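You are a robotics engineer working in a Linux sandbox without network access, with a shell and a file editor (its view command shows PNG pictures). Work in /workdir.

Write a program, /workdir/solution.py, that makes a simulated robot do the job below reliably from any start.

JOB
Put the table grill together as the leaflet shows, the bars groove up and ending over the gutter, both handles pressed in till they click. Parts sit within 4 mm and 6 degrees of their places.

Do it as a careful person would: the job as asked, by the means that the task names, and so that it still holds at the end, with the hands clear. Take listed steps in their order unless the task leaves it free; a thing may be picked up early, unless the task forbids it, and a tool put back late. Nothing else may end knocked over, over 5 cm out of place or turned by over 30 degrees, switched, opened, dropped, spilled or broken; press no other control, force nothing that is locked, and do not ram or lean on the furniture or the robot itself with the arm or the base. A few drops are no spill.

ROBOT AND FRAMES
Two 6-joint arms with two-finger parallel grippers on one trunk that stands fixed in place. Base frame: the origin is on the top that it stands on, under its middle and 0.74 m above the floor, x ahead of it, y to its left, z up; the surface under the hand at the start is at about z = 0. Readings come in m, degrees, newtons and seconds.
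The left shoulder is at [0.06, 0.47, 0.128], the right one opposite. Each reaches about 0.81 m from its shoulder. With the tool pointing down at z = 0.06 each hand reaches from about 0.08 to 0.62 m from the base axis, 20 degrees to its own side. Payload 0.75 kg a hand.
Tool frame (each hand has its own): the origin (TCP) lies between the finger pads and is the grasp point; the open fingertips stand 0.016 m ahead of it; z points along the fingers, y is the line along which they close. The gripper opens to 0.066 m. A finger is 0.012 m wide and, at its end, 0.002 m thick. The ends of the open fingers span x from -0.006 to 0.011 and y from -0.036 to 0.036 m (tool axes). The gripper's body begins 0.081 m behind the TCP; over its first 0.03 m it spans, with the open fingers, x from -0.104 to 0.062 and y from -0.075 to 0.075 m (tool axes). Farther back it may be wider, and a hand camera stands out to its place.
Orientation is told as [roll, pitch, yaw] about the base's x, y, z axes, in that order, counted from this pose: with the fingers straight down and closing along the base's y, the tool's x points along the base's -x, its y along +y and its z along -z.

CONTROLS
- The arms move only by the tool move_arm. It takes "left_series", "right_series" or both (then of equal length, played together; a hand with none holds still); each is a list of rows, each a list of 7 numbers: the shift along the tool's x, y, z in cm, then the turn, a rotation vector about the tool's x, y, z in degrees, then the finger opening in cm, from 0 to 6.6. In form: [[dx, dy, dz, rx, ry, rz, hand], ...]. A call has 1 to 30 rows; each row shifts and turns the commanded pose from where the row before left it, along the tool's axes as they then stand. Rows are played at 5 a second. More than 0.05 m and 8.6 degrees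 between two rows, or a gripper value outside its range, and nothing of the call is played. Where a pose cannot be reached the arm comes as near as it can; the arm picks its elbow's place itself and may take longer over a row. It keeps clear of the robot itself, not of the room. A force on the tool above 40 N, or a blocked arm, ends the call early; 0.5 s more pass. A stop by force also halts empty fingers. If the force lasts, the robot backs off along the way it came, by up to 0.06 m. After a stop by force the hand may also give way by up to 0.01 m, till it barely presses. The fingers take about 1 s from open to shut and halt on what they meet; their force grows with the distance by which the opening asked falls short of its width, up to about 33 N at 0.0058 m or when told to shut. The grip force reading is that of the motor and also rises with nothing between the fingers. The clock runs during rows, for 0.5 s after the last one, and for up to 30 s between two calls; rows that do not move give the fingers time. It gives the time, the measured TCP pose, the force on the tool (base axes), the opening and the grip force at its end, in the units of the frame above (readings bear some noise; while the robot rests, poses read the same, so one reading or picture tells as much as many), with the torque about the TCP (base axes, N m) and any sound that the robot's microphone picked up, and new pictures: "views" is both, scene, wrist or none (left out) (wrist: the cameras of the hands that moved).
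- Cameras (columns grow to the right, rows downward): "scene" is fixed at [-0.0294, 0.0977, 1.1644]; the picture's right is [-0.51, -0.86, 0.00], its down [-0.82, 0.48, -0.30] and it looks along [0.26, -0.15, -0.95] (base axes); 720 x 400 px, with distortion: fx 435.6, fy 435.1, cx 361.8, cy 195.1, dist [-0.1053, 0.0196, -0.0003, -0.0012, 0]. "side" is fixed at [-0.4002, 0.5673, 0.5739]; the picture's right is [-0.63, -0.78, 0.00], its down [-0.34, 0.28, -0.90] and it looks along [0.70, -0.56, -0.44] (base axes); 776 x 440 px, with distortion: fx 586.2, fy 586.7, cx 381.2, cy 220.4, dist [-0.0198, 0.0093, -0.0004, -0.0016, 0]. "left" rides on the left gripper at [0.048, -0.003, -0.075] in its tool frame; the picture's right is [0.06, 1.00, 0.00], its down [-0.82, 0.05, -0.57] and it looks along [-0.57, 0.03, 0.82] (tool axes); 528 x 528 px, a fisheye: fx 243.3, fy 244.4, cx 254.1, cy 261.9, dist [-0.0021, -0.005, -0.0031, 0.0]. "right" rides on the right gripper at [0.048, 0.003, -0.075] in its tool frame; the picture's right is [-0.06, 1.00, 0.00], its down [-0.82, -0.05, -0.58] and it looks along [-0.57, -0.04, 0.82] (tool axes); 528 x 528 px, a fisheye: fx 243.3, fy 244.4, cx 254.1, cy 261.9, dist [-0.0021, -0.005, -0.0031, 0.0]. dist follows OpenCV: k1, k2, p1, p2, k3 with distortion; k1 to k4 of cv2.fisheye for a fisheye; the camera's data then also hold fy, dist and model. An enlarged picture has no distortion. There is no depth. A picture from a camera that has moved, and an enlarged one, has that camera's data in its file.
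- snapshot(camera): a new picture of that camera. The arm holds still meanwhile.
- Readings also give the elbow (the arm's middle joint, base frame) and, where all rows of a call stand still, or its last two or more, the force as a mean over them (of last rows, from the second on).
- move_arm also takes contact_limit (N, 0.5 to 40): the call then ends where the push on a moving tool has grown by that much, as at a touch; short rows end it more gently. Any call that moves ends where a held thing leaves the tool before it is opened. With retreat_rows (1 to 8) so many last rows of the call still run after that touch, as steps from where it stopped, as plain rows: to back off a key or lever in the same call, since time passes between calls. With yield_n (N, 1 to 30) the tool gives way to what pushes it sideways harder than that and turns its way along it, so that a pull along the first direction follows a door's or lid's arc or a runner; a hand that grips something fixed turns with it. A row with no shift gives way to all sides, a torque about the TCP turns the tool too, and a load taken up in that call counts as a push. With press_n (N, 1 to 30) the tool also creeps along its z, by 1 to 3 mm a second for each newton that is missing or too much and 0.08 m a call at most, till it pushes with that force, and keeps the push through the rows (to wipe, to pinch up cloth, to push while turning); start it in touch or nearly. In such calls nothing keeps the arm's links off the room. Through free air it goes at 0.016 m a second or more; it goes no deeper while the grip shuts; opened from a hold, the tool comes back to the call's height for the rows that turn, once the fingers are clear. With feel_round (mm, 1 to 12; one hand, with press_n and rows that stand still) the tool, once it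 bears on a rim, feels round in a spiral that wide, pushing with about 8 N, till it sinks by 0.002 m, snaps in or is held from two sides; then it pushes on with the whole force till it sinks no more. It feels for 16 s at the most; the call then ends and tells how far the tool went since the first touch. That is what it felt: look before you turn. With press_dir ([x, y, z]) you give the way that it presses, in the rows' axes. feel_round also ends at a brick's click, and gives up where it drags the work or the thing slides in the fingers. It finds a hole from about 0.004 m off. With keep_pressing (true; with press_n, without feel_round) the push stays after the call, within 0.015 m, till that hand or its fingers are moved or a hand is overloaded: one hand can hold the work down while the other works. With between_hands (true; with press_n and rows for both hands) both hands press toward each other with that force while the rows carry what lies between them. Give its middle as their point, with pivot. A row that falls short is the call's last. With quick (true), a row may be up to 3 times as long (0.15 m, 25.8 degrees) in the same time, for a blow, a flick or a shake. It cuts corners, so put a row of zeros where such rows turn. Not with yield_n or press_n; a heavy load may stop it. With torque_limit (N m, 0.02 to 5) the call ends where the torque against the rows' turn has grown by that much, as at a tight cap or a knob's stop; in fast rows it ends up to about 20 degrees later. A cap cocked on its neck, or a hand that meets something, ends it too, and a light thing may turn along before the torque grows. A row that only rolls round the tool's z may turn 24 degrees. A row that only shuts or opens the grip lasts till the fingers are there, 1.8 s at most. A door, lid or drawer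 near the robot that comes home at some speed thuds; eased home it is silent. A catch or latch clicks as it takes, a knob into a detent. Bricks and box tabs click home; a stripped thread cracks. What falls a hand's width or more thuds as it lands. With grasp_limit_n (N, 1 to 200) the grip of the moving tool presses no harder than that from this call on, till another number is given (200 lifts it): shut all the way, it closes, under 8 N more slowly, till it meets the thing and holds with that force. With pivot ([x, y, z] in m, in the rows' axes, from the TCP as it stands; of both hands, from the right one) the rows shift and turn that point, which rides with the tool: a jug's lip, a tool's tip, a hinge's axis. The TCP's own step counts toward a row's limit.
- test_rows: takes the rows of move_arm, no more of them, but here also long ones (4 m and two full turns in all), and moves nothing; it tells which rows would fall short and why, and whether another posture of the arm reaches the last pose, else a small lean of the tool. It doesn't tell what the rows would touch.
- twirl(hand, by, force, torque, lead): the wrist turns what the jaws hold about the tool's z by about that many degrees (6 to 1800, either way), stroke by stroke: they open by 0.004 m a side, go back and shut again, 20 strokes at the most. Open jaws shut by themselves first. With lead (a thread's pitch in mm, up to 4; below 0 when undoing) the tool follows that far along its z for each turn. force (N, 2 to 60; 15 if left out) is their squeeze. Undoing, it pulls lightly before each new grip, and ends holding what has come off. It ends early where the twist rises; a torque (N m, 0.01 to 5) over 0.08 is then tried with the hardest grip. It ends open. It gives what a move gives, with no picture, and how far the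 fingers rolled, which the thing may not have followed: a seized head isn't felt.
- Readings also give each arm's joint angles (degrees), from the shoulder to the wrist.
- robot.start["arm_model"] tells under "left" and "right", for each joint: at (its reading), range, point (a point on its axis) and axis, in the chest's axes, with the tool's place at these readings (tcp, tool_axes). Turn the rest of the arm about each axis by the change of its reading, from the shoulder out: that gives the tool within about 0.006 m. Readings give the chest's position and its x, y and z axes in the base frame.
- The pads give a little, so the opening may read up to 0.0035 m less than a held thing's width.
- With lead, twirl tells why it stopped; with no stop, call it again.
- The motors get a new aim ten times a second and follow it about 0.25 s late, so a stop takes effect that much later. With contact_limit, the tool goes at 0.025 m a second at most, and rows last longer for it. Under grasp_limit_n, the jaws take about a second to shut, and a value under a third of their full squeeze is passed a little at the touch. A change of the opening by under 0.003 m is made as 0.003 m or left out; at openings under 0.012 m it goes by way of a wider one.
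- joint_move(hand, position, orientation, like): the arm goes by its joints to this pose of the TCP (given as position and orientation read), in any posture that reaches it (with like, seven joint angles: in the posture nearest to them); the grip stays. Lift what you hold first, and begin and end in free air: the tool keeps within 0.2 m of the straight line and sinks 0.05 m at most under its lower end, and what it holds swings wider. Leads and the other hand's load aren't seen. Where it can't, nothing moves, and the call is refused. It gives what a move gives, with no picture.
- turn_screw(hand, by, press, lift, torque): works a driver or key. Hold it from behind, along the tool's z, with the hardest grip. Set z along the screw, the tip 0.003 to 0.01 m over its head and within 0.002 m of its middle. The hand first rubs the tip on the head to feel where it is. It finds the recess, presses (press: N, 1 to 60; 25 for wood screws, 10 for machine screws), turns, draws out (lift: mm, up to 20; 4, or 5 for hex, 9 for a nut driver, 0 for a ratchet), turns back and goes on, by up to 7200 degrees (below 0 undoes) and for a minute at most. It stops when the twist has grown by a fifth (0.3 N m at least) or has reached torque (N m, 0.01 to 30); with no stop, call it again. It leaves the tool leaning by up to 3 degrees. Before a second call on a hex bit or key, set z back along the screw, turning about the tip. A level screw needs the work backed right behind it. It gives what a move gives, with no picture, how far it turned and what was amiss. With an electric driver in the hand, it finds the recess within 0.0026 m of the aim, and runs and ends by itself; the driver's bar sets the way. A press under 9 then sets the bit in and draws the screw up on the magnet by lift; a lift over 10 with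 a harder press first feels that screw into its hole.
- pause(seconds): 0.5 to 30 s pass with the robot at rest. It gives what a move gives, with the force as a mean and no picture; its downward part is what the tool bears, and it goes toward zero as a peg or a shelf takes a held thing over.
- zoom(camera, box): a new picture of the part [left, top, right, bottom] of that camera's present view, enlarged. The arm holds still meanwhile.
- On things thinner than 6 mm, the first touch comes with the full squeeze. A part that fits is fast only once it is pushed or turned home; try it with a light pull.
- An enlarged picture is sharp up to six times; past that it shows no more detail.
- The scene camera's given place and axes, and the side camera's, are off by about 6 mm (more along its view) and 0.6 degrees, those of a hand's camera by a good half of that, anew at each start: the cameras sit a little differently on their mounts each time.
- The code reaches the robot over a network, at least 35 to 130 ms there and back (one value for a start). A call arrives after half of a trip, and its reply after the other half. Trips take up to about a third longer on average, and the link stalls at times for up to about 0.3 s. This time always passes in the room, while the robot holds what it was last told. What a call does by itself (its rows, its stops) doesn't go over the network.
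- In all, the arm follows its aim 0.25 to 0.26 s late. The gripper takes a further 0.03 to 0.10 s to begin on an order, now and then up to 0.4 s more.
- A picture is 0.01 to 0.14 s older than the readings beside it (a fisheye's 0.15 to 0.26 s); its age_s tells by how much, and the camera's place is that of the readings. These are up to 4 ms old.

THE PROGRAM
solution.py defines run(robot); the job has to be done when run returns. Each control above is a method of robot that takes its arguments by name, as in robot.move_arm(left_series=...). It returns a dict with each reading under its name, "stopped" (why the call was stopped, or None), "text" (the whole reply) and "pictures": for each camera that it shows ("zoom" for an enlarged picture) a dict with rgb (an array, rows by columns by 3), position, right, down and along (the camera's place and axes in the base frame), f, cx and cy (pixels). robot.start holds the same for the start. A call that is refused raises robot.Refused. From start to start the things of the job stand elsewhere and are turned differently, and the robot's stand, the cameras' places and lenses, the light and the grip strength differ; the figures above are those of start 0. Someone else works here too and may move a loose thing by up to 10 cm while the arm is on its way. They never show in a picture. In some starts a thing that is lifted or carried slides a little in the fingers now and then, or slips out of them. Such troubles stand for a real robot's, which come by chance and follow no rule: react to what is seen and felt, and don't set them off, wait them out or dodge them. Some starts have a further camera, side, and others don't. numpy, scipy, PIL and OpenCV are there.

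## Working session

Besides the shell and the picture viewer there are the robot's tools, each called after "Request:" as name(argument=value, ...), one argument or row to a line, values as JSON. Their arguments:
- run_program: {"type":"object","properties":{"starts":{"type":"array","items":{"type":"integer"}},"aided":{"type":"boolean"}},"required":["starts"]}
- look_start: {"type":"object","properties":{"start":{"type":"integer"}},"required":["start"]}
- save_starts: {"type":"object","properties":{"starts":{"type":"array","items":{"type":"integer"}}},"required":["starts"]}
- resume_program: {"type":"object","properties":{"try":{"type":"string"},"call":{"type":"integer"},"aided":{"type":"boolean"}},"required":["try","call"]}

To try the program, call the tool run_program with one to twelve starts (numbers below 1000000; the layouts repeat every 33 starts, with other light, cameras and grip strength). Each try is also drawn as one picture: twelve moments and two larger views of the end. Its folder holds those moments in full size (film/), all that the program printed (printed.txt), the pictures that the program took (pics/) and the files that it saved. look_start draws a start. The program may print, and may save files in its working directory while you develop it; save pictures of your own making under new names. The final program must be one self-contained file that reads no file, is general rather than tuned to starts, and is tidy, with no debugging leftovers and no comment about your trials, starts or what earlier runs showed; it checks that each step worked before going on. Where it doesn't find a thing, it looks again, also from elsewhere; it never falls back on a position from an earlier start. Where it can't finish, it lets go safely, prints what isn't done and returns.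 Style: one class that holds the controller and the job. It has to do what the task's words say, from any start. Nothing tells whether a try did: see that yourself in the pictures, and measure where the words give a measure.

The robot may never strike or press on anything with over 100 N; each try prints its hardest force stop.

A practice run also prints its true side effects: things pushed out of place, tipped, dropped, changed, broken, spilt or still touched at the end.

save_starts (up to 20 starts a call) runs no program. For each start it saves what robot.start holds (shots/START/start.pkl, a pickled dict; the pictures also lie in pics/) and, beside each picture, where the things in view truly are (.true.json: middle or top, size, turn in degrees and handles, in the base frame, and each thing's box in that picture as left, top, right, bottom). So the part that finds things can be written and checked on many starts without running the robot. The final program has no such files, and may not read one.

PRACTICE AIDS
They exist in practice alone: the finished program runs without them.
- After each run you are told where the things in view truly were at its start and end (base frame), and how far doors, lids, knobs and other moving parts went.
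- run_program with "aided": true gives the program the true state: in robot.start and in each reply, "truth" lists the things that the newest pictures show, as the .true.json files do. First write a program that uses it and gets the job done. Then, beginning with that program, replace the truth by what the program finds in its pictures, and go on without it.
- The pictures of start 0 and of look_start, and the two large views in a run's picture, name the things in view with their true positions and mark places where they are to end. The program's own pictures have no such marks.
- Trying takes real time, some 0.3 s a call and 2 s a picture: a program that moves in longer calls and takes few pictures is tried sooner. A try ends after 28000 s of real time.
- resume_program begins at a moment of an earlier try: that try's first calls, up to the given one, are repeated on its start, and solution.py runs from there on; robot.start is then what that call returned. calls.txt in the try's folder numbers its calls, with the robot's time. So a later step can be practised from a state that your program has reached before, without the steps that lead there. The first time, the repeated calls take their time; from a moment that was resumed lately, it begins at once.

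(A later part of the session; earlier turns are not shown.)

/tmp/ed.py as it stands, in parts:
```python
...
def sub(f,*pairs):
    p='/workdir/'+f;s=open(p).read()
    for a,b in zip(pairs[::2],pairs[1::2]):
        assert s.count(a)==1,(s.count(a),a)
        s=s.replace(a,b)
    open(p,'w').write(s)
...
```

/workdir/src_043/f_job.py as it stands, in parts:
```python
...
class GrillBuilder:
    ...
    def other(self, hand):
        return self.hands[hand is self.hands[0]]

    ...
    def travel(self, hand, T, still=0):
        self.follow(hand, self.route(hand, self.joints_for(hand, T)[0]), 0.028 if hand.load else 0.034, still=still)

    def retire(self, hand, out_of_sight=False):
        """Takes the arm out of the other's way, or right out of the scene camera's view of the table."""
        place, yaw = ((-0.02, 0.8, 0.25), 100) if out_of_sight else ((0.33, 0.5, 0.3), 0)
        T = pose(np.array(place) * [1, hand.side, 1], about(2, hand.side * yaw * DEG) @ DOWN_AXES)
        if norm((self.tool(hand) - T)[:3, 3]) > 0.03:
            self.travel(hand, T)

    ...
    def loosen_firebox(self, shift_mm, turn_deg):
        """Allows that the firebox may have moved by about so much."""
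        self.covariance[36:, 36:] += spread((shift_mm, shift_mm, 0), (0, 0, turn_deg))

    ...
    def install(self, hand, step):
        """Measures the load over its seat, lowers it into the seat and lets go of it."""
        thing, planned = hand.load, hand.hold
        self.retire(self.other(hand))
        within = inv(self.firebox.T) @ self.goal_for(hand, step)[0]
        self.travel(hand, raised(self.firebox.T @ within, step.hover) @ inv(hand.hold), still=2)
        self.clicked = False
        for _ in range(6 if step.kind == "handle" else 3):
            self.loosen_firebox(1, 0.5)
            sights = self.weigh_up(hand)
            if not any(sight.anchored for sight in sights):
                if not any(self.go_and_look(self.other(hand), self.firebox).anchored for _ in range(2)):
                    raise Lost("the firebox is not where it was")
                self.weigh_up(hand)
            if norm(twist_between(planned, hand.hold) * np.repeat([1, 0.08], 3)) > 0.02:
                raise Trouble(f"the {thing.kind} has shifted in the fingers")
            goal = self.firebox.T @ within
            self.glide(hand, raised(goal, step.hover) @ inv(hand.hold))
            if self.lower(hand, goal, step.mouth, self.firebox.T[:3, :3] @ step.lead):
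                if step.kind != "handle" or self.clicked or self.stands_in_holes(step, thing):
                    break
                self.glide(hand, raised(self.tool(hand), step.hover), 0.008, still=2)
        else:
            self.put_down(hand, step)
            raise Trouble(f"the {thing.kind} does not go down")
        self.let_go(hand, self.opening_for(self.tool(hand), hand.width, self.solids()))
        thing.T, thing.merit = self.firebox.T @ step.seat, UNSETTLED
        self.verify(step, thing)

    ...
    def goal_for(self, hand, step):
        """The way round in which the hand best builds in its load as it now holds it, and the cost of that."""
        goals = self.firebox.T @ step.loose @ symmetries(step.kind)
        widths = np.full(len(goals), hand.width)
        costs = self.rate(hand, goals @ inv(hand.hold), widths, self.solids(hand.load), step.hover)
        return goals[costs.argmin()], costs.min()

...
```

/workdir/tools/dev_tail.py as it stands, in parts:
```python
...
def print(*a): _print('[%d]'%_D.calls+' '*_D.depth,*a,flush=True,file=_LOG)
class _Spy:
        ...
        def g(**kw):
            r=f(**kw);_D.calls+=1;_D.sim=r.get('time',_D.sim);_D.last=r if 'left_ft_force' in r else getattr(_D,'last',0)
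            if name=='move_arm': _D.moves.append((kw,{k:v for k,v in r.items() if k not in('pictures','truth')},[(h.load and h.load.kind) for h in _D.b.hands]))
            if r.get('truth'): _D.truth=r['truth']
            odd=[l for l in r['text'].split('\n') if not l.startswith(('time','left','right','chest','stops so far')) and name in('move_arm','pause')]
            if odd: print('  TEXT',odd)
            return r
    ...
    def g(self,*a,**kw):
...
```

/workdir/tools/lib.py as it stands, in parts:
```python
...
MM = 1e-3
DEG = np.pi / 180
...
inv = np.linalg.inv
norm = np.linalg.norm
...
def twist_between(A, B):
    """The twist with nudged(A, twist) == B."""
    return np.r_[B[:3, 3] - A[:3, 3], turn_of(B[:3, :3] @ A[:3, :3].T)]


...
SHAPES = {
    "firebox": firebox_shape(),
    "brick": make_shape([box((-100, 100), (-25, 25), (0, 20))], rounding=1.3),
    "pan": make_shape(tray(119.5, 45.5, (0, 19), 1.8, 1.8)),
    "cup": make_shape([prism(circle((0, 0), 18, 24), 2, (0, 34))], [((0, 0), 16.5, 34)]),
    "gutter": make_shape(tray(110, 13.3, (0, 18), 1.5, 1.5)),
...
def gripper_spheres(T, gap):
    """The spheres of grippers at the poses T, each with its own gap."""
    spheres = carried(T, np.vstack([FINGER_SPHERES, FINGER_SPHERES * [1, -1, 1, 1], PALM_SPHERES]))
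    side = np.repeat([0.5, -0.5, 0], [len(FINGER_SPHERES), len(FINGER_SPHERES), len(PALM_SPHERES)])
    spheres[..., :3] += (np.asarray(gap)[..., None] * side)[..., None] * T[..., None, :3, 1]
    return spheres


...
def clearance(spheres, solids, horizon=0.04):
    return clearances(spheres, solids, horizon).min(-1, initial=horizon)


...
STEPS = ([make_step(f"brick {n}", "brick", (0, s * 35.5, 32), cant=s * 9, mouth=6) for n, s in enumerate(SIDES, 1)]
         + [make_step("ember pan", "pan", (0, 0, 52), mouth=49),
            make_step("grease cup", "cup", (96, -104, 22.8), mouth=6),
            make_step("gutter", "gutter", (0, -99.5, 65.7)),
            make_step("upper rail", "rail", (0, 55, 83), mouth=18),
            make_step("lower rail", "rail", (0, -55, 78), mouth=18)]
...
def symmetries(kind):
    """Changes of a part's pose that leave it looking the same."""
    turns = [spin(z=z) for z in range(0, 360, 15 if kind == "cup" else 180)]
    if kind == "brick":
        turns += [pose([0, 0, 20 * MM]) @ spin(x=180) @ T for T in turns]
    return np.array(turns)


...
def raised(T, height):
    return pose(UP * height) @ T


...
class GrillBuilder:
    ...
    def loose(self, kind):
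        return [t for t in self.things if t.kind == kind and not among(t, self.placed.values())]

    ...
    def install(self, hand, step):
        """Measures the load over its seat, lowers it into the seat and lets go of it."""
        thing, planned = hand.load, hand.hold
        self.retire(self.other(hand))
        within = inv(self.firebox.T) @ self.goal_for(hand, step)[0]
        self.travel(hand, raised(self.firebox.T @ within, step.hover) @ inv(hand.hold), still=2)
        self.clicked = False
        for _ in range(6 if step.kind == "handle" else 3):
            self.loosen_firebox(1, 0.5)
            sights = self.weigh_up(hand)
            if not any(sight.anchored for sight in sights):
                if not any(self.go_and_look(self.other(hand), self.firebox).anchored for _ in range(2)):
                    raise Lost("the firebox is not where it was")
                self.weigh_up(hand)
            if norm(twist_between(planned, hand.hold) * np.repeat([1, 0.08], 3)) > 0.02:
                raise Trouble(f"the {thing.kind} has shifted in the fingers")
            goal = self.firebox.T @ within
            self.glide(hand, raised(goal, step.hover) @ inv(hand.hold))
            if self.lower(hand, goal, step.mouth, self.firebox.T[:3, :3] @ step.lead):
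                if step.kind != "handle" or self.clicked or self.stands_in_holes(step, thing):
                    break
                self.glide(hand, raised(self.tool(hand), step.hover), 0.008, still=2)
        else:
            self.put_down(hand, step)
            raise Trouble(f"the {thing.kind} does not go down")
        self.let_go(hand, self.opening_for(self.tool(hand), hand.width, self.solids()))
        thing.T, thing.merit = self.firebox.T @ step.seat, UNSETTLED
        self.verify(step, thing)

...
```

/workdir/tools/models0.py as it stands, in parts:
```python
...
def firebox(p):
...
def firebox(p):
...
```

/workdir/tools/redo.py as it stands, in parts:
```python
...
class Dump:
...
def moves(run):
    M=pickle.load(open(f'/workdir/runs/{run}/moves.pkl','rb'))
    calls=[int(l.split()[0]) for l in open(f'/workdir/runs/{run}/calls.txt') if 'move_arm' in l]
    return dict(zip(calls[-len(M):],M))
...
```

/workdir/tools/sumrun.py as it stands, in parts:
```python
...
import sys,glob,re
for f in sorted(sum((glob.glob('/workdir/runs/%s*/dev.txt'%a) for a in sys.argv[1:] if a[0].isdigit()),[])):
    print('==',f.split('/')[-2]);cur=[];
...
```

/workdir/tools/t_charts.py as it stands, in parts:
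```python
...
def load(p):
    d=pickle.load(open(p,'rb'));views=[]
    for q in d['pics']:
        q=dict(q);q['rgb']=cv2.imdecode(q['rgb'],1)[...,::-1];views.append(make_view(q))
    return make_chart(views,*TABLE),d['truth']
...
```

View /tmp/c11_a.jpg

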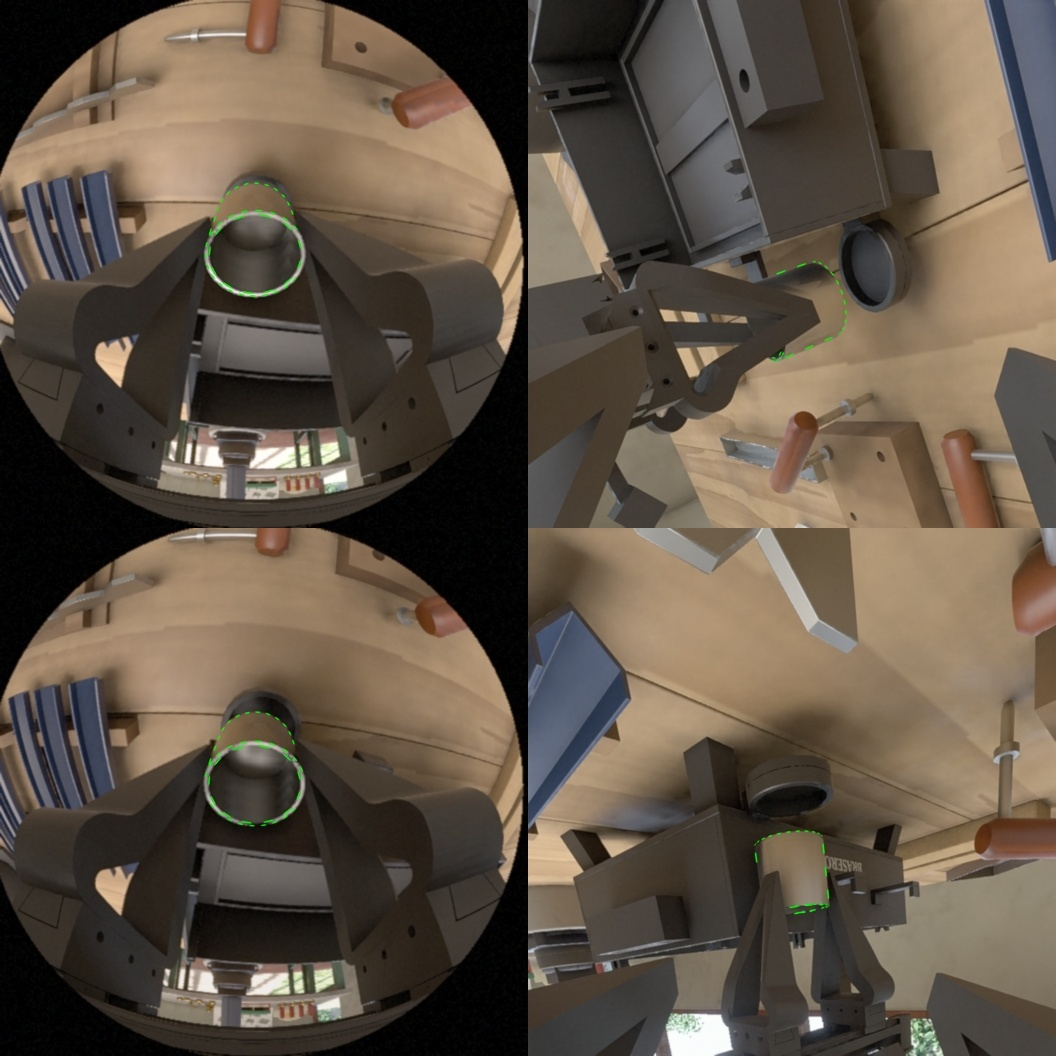

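```bash
cd /workdir && export OMP_NUM_THREADS=1; cat > /tmp/a1.py <<'E'
import sys;sys.path.insert(0,'/workdir/tools')
from redo import *
run=sys.argv[1];lo,hi=int(sys.argv[2]),int(sys.argv[3]);hand=sys.argv[4]
D=Dump(run);M=moves(run)
fb=None
for d in D.fits:
    if d['who']=='anchor' and lo-10<=d['call']<=hi: print('anchor',d['call'],d['hand'][0],'sup %.2f cnt %d'%(d['support'],d['count']),'T',d['T'][:3,3]*1000,'d',twist_between(d['T'],d['out'])[:3]*1000,twist_between(d['T'],d['out'])[3:]/DEG)
for c,(kw,r,l) in M.items():
    if lo<=c<=hi and hand+'_series' in kw:
        print(c,len(kw[hand+'_series']),np.array(r[hand+'_position'])*1000,r[hand+'_orientation'],r[hand+'_ft_force'],r[hand+'_moment'])
E
python3 /tmp/a1.py 043_start56 76 112 right; echo; python3 /tmp/a1.py 043_start56 190 200 right
```

```text
anchor 75 left sup 0.73 cnt 350 T [276.6 -90.4  -0. ] d [-0.3 -0.5 -1. ] [ 0.1 -0.   0.1]
anchor 77 right sup 0.72 cnt 158 T [276.2 -91.3  -0. ] d [ 0.3 -0.3 -0. ] [-0.   0.   0.1]
anchor 103 left sup 0.78 cnt 186 T [276.5 -91.4  -0. ] d [-2.1 -0.3 -0.2] [ 0.1 -0.1  0.8]
anchor 105 right sup 0.77 cnt 141 T [274.7 -91.7  -0. ] d [-0.8 -0.4  0. ] [-0.   0.1 -0. ]
78 4 [389.4  -8.3  88. ] [-2.2, -1.4, -171.4] [4.1, 6.0, -0.1] [0.02, -0.01, 0.02]
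79 5 [388.1  -8.3  75.5] [-2.2, -1.4, -171.4] [3.6, 4.4, -0.2] [-0.02, 0.04, 0.05]
80 1 [388.2  -8.4  72.9] [-2.3, -1.2, -171.4] [4.9, 5.8, 0.1] [0.0, 0.06, -0.06]
81 1 [387.8  -9.6  72.4] [-2.0, -1.3, -172.1] [0.3, -1.7, -1.1] [0.01, 0.04, -0.1]
82 1 [387.9  -7.6  72.3] [-2.6, -1.4, -171.8] [-0.2, 0.5, 1.1] [0.0, 0.02, -0.03]
83 6 [390.5  -8.9  66.5] [-2.5, -1.0, -172.0] [4.8, 2.6, 6.6] [-0.03, 0.11, -0.1]
84 6 [390.6  -8.7  66.3] [-2.6, -0.8, -172.0] [3.2, 2.3, 8.8] [0.01, 0.18, -0.1]
85 4 [387.3 -11.1  72.8] [-1.7, -1.8, -171.7] [-0.7, -4.1, -1.7] [0.02, 0.04, -0.11]
86 1 [387.7  -8.7  71.5] [-2.2, -1.6, -171.7] [2.7, 1.4, 2.6] [0.08, 0.09, -0.06]
87 1 [387.9  -8.5  71.2] [-2.5, -1.3, -171.7] [6.4, 5.5, 0.4] [-0.08, 0.15, -0.18]
88 1 [387.8  -8.5  71.2] [-2.5, -1.3, -171.7] [2.0, -0.1, 0.1] [-0.01, 0.12, -0.14]
89 6 [388.6  -8.9  69.2] [-2.6, -1.4, -171.9] [2.8, 0.4, 4.7] [0.14, 0.2, -0.22]
90 6 [389.8  -9.5  66.3] [-2.4, -1.2, -171.9] [1.7, -2.1, 8.9] [0.36, 0.36, -0.17]
91 4 [388.2 -12.9  68.9] [-1.2, -2.0, -171.7] [0.9, -3.6, -2.1] [0.02, 0.11, -0.15]
92 1 [388.   -9.7  68.7] [-1.9, -1.8, -171.4] [4.2, 2.9, 2.0] [0.03, 0.14, -0.03]
93 1 [388.6  -9.   67.3] [-2.3, -1.3, -171.6] [6.1, 4.1, 4.2] [0.09, 0.21, -0.09]
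94 1 [388.4  -9.1  67.1] [-2.2, -1.3, -171.9] [1.6, -2.0, 1.6] [0.11, 0.15, -0.13]
95 6 [388.8  -8.5  66.3] [-2.4, -1.1, -172.0] [4.8, -1.0, 10.6] [0.12, 0.1, -0.17]
96 4 [385.1  -9.7  70.4] [-1.5, -2.1, -171.4] [1.2, -3.8, -1.5] [0.0, 0.06, -0.21]
97 1 [385.4  -6.6  69.4] [-2.1, -1.8, -171.3] [6.0, 3.4, 2.3] [0.1, 0.16, -0.08]
98 1 [385.7  -6.5  69.1] [-2.3, -1.4, -171.3] [6.0, 5.9, 3.2] [-0.02, 0.17, -0.17]
99 1 [385.8  -6.6  69.1] [-2.3, -1.4, -171.3] [3.9, 4.3, -0.4] [0.0, 0.09, -0.14]
100 6 [386.6  -6.8  66.1] [-2.6, -1.1, -171.7] [0.6, -0.5, 7.9] [0.0, -0.01, -0.07]
101 8 [381.7  -8.   81. ] [-1.6, -2.1, -171.1] [-2.0, -3.8, -0.1] [-0.02, 0.02, -0.02]
106 4 [380.1  -5.3  91.9] [-2.7, -2.7, -170.0] [-0.5, -0.6, -1.0] [-0.04, -0.02, -0.02]
107 5 [384.7  -5.4  73.7] [-3.4, -2.1, -170.4] [3.1, 4.9, -0.5] [0.0, 0.01, -0.02]
108 1 [384.3 -10.7  73.2] [-2.3, -2.5, -170.6] [-0.1, 0.6, -0.3] [0.0, -0.01, 0.0]
109 1 [384.8  -7.8  72.7] [-2.9, -2.1, -171.1] [1.5, -0.1, -0.2] [0.02, 0.01, 0.04]
110 1 [384.7  -6.6  71.7] [-3.0, -2.0, -171.1] [1.0, 0.0, -0.1] [-0.04, -0.01, -0.03]
111 6 [386.7  -7.2  66.4] [-3.3, -1.9, -170.9] [4.3, 3.4, 6.6] [-0.1, 0.13, -0.22]
112 6 [386.6  -7.2  66.3] [-3.3, -1.8, -171.0] [0.8, -0.6, 8.0] [0.28, 0.36, -0.07]

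anchor 190 left sup 0.80 cnt 162 T [271.8 -92.   -0. ] d [-2.2  0.4 -0.3] [0.  0.1 0.4]
anchor 192 right sup 0.75 cnt 234 T [270.2 -92.   -0. ] d [ 1.7 -0.7  0.3] [ 0.1 -0.1  0.1]
193 5 [377.1  -7.6  94.2] [2.6, 3.3, -4.4] [4.2, 4.2, 0.4] [0.04, 0.05, -0.02]
194 5 [376.2  -7.9  78.1] [2.2, 2.9, -4.4] [2.1, 2.2, 0.5] [-0.02, 0.03, -0.02]
195 1 [375.6  -8.5  77.1] [1.8, 3.2, -4.9] [-2.3, -4.1, -2.0] [-0.02, -0.01, 0.04]
196 1 [375.2  -7.9  73.9] [1.8, 3.1, -4.9] [2.0, 1.3, -0.4] [-0.04, -0.02, -0.06]
197 1 [374.3  -6.8  72.4] [2.2, 3.4, -4.4] [-0.5, 1.7, 0.4] [-0.02, -0.02, -0.01]
198 6 [376.4  -7.7  63.8] [2.0, 3.2, -5.0] [0.5, 0.7, 3.6] [0.02, -0.02, 0.05]
199 1 [376.4  -7.7  63.8] [2.0, 3.2, -5.0] [-1.1, -0.4, 3.3] [0.05, -0.02, 0.0]
200 3 [376.3  -8.2  61. ] [2.0, 3.2, -5.0] [0.3, 0.5, -0.3] [-0.02, 0.0, -0.01]
```

```bash
cd /workdir && export OMP_NUM_THREADS=1; cat > /tmp/a2.py <<'E'
import sys,glob,re,os;sys.path.insert(0,'/workdir/tools')
from redo import *
rows=[]
for d in sorted(glob.glob('runs/04[0-3]_*')):
    run=d[5:]
    if not os.path.exists(d+'/moves.pkl'): continue
    M=moves(run);kind=None;seq=0;last=-9
    for l in open(d+'/dev.txt'):
        m=re.match(r'\[(\d+)\] install (\w+) (.*)',l)
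        if m: kind=m[3].replace('grease ','').replace('ember ','').replace('upper ','').replace('lower ','').split()[0];seq+=1
        if re.match(r'\[\d+\] (pick|press_home|check_grill|take_stock)',l) or 'put_down' in l: kind=None
        if 'fit weigh' in l: seq+=1
        m=re.match(r'\[(\d+)\]  sink (\w+) (\S+)',l)
        if m and kind:
            c,h,z=int(m[1]),m[2],float(m[3]);k=c
            while k in M and h+'_series' in M[k][0] and len(M[k][0][h+'_series'])>1 and k>last and c-k<12: k-=1
            last=c
            if k not in M or h+'_series' not in M[k][0] or len(M[k][0][h+'_series'])!=1: continue
            p=lambda c:np.array(M[c][1][h+'_position'])*1000
            sh=np.array([60,470 if h=='left' else -470]);r=p(k)[:2]-sh;R=norm(r);r/=R;t=np.array([-r[1],r[0]])
            dv=p(k+1)-p(k)
            rows.append((run,seq,kind,z,dv[:2]@r,dv[:2]@t,dv[2],R))
import collections
for kind in('brick','pan','cup','gutter','rail','bar','handle'):
    for ok in(1,0):
        a=np.array([r[3:] for r in rows if r[2]==kind and (r[3]<(6 if kind=='handle' else 2.6))==ok])
        if len(a): print(kind,'ok  ' if ok else 'fail',len(a),'radial %.2f+-%.2f tang %.2f+-%.2f dz %.1f'%(a[:,1].mean(),a[:,1].std(),a[:,2].mean(),a[:,2].std(),a[:,3].mean()))
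a=np.array([r[3:] for r in rows])
for lo in range(300,750,50):
    s=(a[:,4]>=lo)&(a[:,4]<lo+50)
    if s.any(): print(lo,s.sum(),'radial %.2f+-%.2f'%(a[s,1].mean(),a[s,1].std()),'fail %.2f'%np.mean([r[3]>(6 if r[2]=='handle' else 2.6) for r,x in zip(rows,s) if x]))
P=np.array([(x[4],x[5],y[4],y[5]) for x,y in zip(rows,rows[1:]) if x[:2]==y[:2]])
print(len(P),'corr radial',np.corrcoef(P[:,0],P[:,2])[0,1],'tang',np.corrcoef(P[:,1],P[:,3])[0,1])
E
python3 /tmp/a2.py
```

```text
brick ok   77 radial 0.33+-1.21 tang 0.30+-0.99 dz -6.0
brick fail 13 radial 0.51+-0.54 tang 0.51+-0.69 dz -3.5
pan ok   33 radial -0.31+-1.15 tang -0.03+-0.81 dz -7.1
cup ok   42 radial 0.02+-0.69 tang -0.20+-0.88 dz -6.5
cup fail 46 radial 0.67+-0.91 tang -0.31+-0.85 dz -2.9
gutter ok   32 radial -0.08+-0.92 tang -0.04+-0.72 dz -7.2
gutter fail 8 radial 0.68+-1.06 tang -0.29+-0.93 dz -3.0
rail ok   65 radial -0.05+-1.12 tang -0.32+-0.89 dz -7.1
rail fail 7 radial 0.58+-0.39 tang -0.68+-1.21 dz -6.0
bar ok   192 radial 0.16+-1.13 tang -0.23+-0.92 dz -7.0
bar fail 8 radial 0.65+-0.83 tang -0.04+-0.45 dz -3.5
handle ok   64 radial 0.08+-0.69 tang -0.13+-0.79 dz -7.2
handle fail 5 radial 1.20+-0.75 tang 0.59+-0.72 dz -2.6
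300 13 radial 0.11+-0.83 fail 0.15
350 63 radial 0.18+-0.97 fail 0.22
400 106 radial 0.11+-0.81 fail 0.08
450 139 radial 0.34+-0.87 fail 0.18
500 132 radial 0.15+-1.31 fail 0.08
550 105 radial 0.13+-1.18 fail 0.18
600 23 radial 0.02+-1.03 fail 0.09
650 10 radial -0.14+-1.02 fail 0.30
700 1 radial -0.17+-0.00 fail 0.00
78 corr radial -0.08071245535093183 tang 0.34524914316221555
```

```bash
cd /workdir && export OMP_NUM_THREADS=1; cat > /tmp/a3.py <<'E'
import sys,glob,re,os;sys.path.insert(0,'/workdir/tools')
from redo import *
step=STEPS[3]
for d in sorted(glob.glob('runs/04[0-3]_*')):
    run=d[5:]
    if not os.path.exists(d+'/dump.pkl'): continue
    L=open(d+'/dev.txt').read().split('\n')
    fits=pickle.load(open(d+'/dump.pkl','rb'))[0]
    on=False;groups=[]
    for l in L:
        if re.match(r'\[\d+\] install \w+ grease cup',l): on=True
        elif re.match(r'\[\d+\] (pick|install|check|take)',l) or 'put_down' in l: on=False
        m=re.match(r'\[(\d+)\] +fit weigh/cup',l)
        if m and on: groups.append([int(m[1]),[]])
        m=re.match(r'\[(\d+)\]  sink (\w+) (\S+)',l)
        if m and on and groups: groups[-1][1].append(float(m[3]))
    for c,zs in groups:
        F=[f for f in fits if f['who']=='weigh' and f['call']==c]
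        A=[f for f in fits if f['who']=='anchor' and f['call']<=c and f['support']>.45]
        f=F[0];fb=A[-1]['T'];bl=f['sights'][0][3]
        tool=bl[2][1];cup=f['out'];hold=inv(tool)@cup
        goals=fb@step.loose@symmetries('cup');g=goals[np.argmin([norm(twist_between(G,cup)[3:]) for G in goals])]
        Tt=g@inv(hold);sp=gripper_spheres(np.array([raised(Tt,h*MM) for h in(0,3,6,12,20,31)]),0.036)
        print(run,c,zs,'room',clearance(sp,[(SHAPES['firebox'],fb)])*1000,'z',np.round((inv(fb)@Tt)[:3,2],1),'y',np.round((inv(fb)@Tt)[:3,1],1))
E
python3 /tmp/a3.py
```

```text
040_start67 222 [0.0] room [ 3.1  4.9  5.   6.9  8.  10.2] z [ 0.   0.1 -1. ] y [ 1. -0.  0.]
040_start68 198 [6.6, 0.0] room [3.9 3.9 3.9 4.  4.2 4.4] z [-0.2  0.4 -0.9] y [0.9 0.5 0. ]
040_start69 340 [-0.5] room [ 6.3  6.4  7.4  8.5 11.  12.8] z [ 0.  0. -1.] y [-1.  0. -0.]
040_start72 224 [-0.4] room [2.  2.  2.  2.  2.2 2.5] z [-0.3  0.4 -0.9] y [-0.9 -0.5  0. ]
040_start76 234 [-0.2] room [1.6 1.6 1.6 1.9 2.6 3.2] z [-0.2  0.4 -0.9] y [-0.9 -0.5 -0. ]
040_start77 186 [-0.1] room [3.5 3.5 3.5 3.5 3.5 3.5] z [-0.2  0.5 -0.9] y [-0.9 -0.5 -0. ]
040_start80 207 [0.2] room [6.3 6.3 6.3 6.4 6.5 6.7] z [-0.2  0.4 -0.9] y [0.9 0.5 0. ]
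040_start82 205 [5.2, 5.1, 4.8, 5.2] room [2.3 2.3 2.3 2.3 2.3 2.3] z [-0.3  0.4 -0.9] y [-0.9 -0.5  0. ]
040_start82 231 [0.1] room [2.8 2.8 2.8 2.8 2.9 3.3] z [-0.3  0.4 -0.9] y [-0.9 -0.5  0. ]
040_start83 350 [6.4, 6.3, 6.4, 6.2] room [4.1 5.4 5.4 5.4 5.4 5.4] z [-0.3  0.6 -0.7] y [-0.9 -0.5 -0. ]
040_start83 379 [6.2, 6.3, 6.2, 5.8] room [4.1 5.5 5.5 5.5 5.5 5.5] z [-0.4  0.6 -0.7] y [-0.9 -0.5 -0. ]
040_start83 407 [7.8, 7.7, 8.5, 1.1] room [3.5 5.4 5.4 5.4 5.4 5.4] z [-0.4  0.6 -0.7] y [-0.9 -0.5  0. ]
040_start85 299 [-1.2] room [5.2 5.6 5.6 5.6 5.6 5.6] z [-0.3  0.5 -0.8] y [-0.9 -0.5 -0. ]
041_start100 292 [-0.6] room [3.2 3.2 3.2 4.5 7.  8.2] z [-0.   0.2 -1. ] y [-1.  -0.3  0. ]
041_start101 196 [0.3] room [1.4 1.4 1.4 1.4 2.1 3.1] z [-0.3  0.4 -0.9] y [ 0.9  0.5 -0. ]
041_start104 193 [-0.5] room [4.4 4.4 4.4 4.5 4.6 4.8] z [-0.2  0.4 -0.9] y [-0.9 -0.5 -0. ]
041_start105 228 [-0.4] room [3.6 3.6 3.6 3.7 3.8 4. ] z [-0.2  0.4 -0.9] y [-0.9 -0.5 -0. ]
041_start106 284 [-0.8] room [1.5 1.5 1.5 1.7 2.  2.6] z [-0.2  0.4 -0.9] y [-0.9 -0.5  0. ]
041_start107 201 [-0.3] room [4.5 4.5 4.5 4.5 4.5 4.5] z [-0.3  0.6 -0.8] y [-0.9 -0.5 -0. ]
041_start108 310 [0.0] room [3.  3.  3.  3.3 5.8 7.1] z [-0.1  0.2 -1. ] y [ 1.   0.3 -0. ]
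041_start111 185 [4.1, 4.9, 5.3, -0.8] room [4.4 4.4 4.4 4.4 4.4 4.4] z [-0.3  0.5 -0.8] y [-0.9 -0.5 -0. ]
041_start117 231 [0.2] room [ 4.2  4.6  5.5  6.9  8.8 10.8] z [ 0.  0. -1.] y [ 1. -0.  0.]
041_start66 223 [0.3] room [5.1 5.1 5.1 5.1 5.5 5.8] z [-0.3  0.4 -0.9] y [ 0.9  0.5 -0. ]
041_start70 193 [-0.2] room [4.  4.  4.  4.1 4.4 4.7] z [-0.2  0.4 -0.9] y [-0.9 -0.5 -0. ]
042_start20 232 [-0.0] room [2.8 2.8 2.8 3.2 4.6 7.3] z [-0.   0.1 -1. ] y [-1.  -0.3  0. ]
042_start21 194 [-0.2] room [2.1 2.1 2.1 2.4 4.7 6. ] z [-0.1  0.2 -1. ] y [-1.  -0.3  0. ]
042_start22 196 [5.7, 0.3] room [5.6 5.6 5.6 5.7 5.8 6. ] z [-0.3  0.4 -0.9] y [ 0.9  0.5 -0. ]
042_start24 236 [0.0] room [6.2 6.2 7.3 8.3 9.2 9.2] z [-0.1  0.5 -0.9] y [-1.  -0.3  0. ]
042_start25 309 [4.4, 4.2, 4.3, 4.3] room [-0.8  1.7  1.7  1.7  1.7  1.7] z [-0.5  0.5 -0.7] y [-0.7 -0.7  0. ]
042_start25 335 [5.3, 4.2, 5.9, 4.3] room [-1.2  1.8  3.3  3.3  3.3  3.3] z [-0.5  0.5 -0.7] y [-0.7 -0.7  0. ]
042_start25 362 [4.3, 4.1, 4.4, 4.4] room [-1.1  1.9  3.1  3.1  3.1  3.1] z [-0.5  0.5 -0.7] y [-0.7 -0.7  0. ]
042_start25 424 [0.2] room [2.8 2.8 2.8 4.  5.2 7.6] z [-0.   0.2 -1. ] y [-1.  -0.3 -0. ]
042_start26 245 [1.8] room [3.5 6.5 7.  7.2 7.2 7.2] z [-0.2  0.5 -0.9] y [-0.9 -0.5 -0. ]
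042_start27 204 [3.2, 0.3] room [4.2 4.2 4.2 4.5 4.9 5.3] z [-0.2  0.4 -0.9] y [ 0.9  0.5 -0. ]
042_start28 185 [0.0] room [5.5 5.9 6.5 7.7 8.5 8.5] z [-0.1  0.5 -0.9] y [-1.  -0.3  0. ]
042_start29 200 [0.2] room [4.8 4.8 4.8 4.8 4.9 5.3] z [-0.3  0.4 -0.9] y [-0.9 -0.5  0. ]
042_start30 217 [-0.9] room [4.3 5.1 6.  7.6 7.9 7.9] z [-0.1  0.6 -0.8] y [-1.  -0.3 -0. ]
042_start31 186 [0.1] room [4.9 4.9 4.9 5.1 5.5 5.9] z [-0.2  0.4 -0.9] y [0.9 0.5 0. ]
043_start0 77 [0.1] room [4.1 4.7 4.7 4.7 5.1 5.7] z [-0.2  0.4 -0.9] y [ 0.9  0.5 -0. ]
043_start12 69 [0.0] room [4.9 4.9 4.9 4.9 5.  5.1] z [-0.3  0.4 -0.9] y [ 0.9  0.5 -0. ]
043_start19 76 [-0.5] room [4.6 4.6 4.6 4.6 4.6 4.6] z [-0.3  0.5 -0.8] y [-0.9 -0.5  0. ]
043_start23 76 [0.1] room [ 4.7  5.1  5.9  7.5  9.  12.1] z [ 0.  0. -1.] y [1. 0. 0.]
043_start25 85 [0.1] room [4.4 4.4 4.4 4.4 4.4 4.4] z [-0.4  0.7 -0.6] y [-0.9 -0.5 -0. ]
043_start27 76 [2.1] room [6.3 6.3 6.3 6.3 6.4 6.4] z [-0.2  0.4 -0.9] y [0.9 0.5 0. ]
043_start3 136 [-0.6] room [-0.3  0.6  1.   2.8  5.2  9.3] z [-0.  -0.1 -1. ] y [-1. -0.  0.]
043_start56 77 [6.4, 6.4, 6.4, 6.1] room [-0.9  0.5  0.7  0.8  1.8  4.1] z [-0. -0. -1.] y [-1.  -0.3  0. ]
043_start56 105 [6.3, 6.2, 6.1, 6.3] room [-0.2  0.6  0.6  0.6  2.1  4.5] z [-0. -0. -1.] y [-1.  -0.3  0. ]
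043_start56 134 [6.5, 6.0, 5.7, 6.2] room [0.3 0.7 0.7 0.7 2.4 4.9] z [ 0. -0. -1.] y [-1.  -0.3 -0. ]
043_start56 192 [-0.3] room [1.8 3.  3.  4.6 7.1 9.4] z [-0. -0. -1.] y [ 1.  0. -0.]
043_start8 118 [-0.3] room [ 3.1  4.6  4.6  6.2  8.  10.9] z [-0. -0. -1.] y [-1.  0.  0.]
043_start89 77 [6.0, 2.0] room [ 3.   3.6  4.8  6.2  7.6 10.4] z [ 0.  0. -1.] y [ 1. -0.  0.]
```

```bash
cd /workdir && export OMP_NUM_THREADS=1 && python3 - <<'E'
import sys;sys.path.insert(0,'tools')
from ed import *
sub('src/f_job.py','''        thing, planned = hand.load, hand.hold
        self.retire(self.other(hand))
        within = inv(self.firebox.T) @ self.goal_for(hand, step)[0]
        self.travel(hand, raised(self.firebox.T @ within, step.hover) @ inv(hand.hold), still=2)
        self.clicked = False
        for _ in range(6 if step.kind == "handle" else 3):
            self.loosen_firebox(1, 0.5)
''','''        thing, planned, self.clicked = hand.load, hand.hold, False
        for attempt in range(6 if step.kind == "handle" else 3):
            if step.kind == "cup" or not attempt:
                self.retire(self.other(hand))
                within = inv(self.firebox.T) @ self.goal_for(hand, step)[0]
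                self.travel(hand, raised(self.firebox.T @ within, step.hover) @ inv(hand.hold), still=2)
            self.loosen_firebox(1, 0.5)
''')
E
python3 tools/build.py final && python3 tools/lint.py && python3 tools/mock.py 0 5 && python3 -c "import solution; print('import ok')" && rm -rf __pycache__ src_044 && cp -r src src_044 && cp solution.py tools/final_044.py; grep -n "_D\b\|VERBOSE\|pickle" solution.py | head; wc -l solution.py
```

```text
unread attrs set()
unused globals []
2251 lines; over 120: 0 over 125: 0 max 120
no docstring: []
0: 24s calls 440 rows 3996 | rail l>7; h1 l>10; h2 r>10
5: 28s calls 474 rows 4565 | b4 l>11; b5 l>10; h1 r>10; h2 l>6
import ok
2250 solution.py
```

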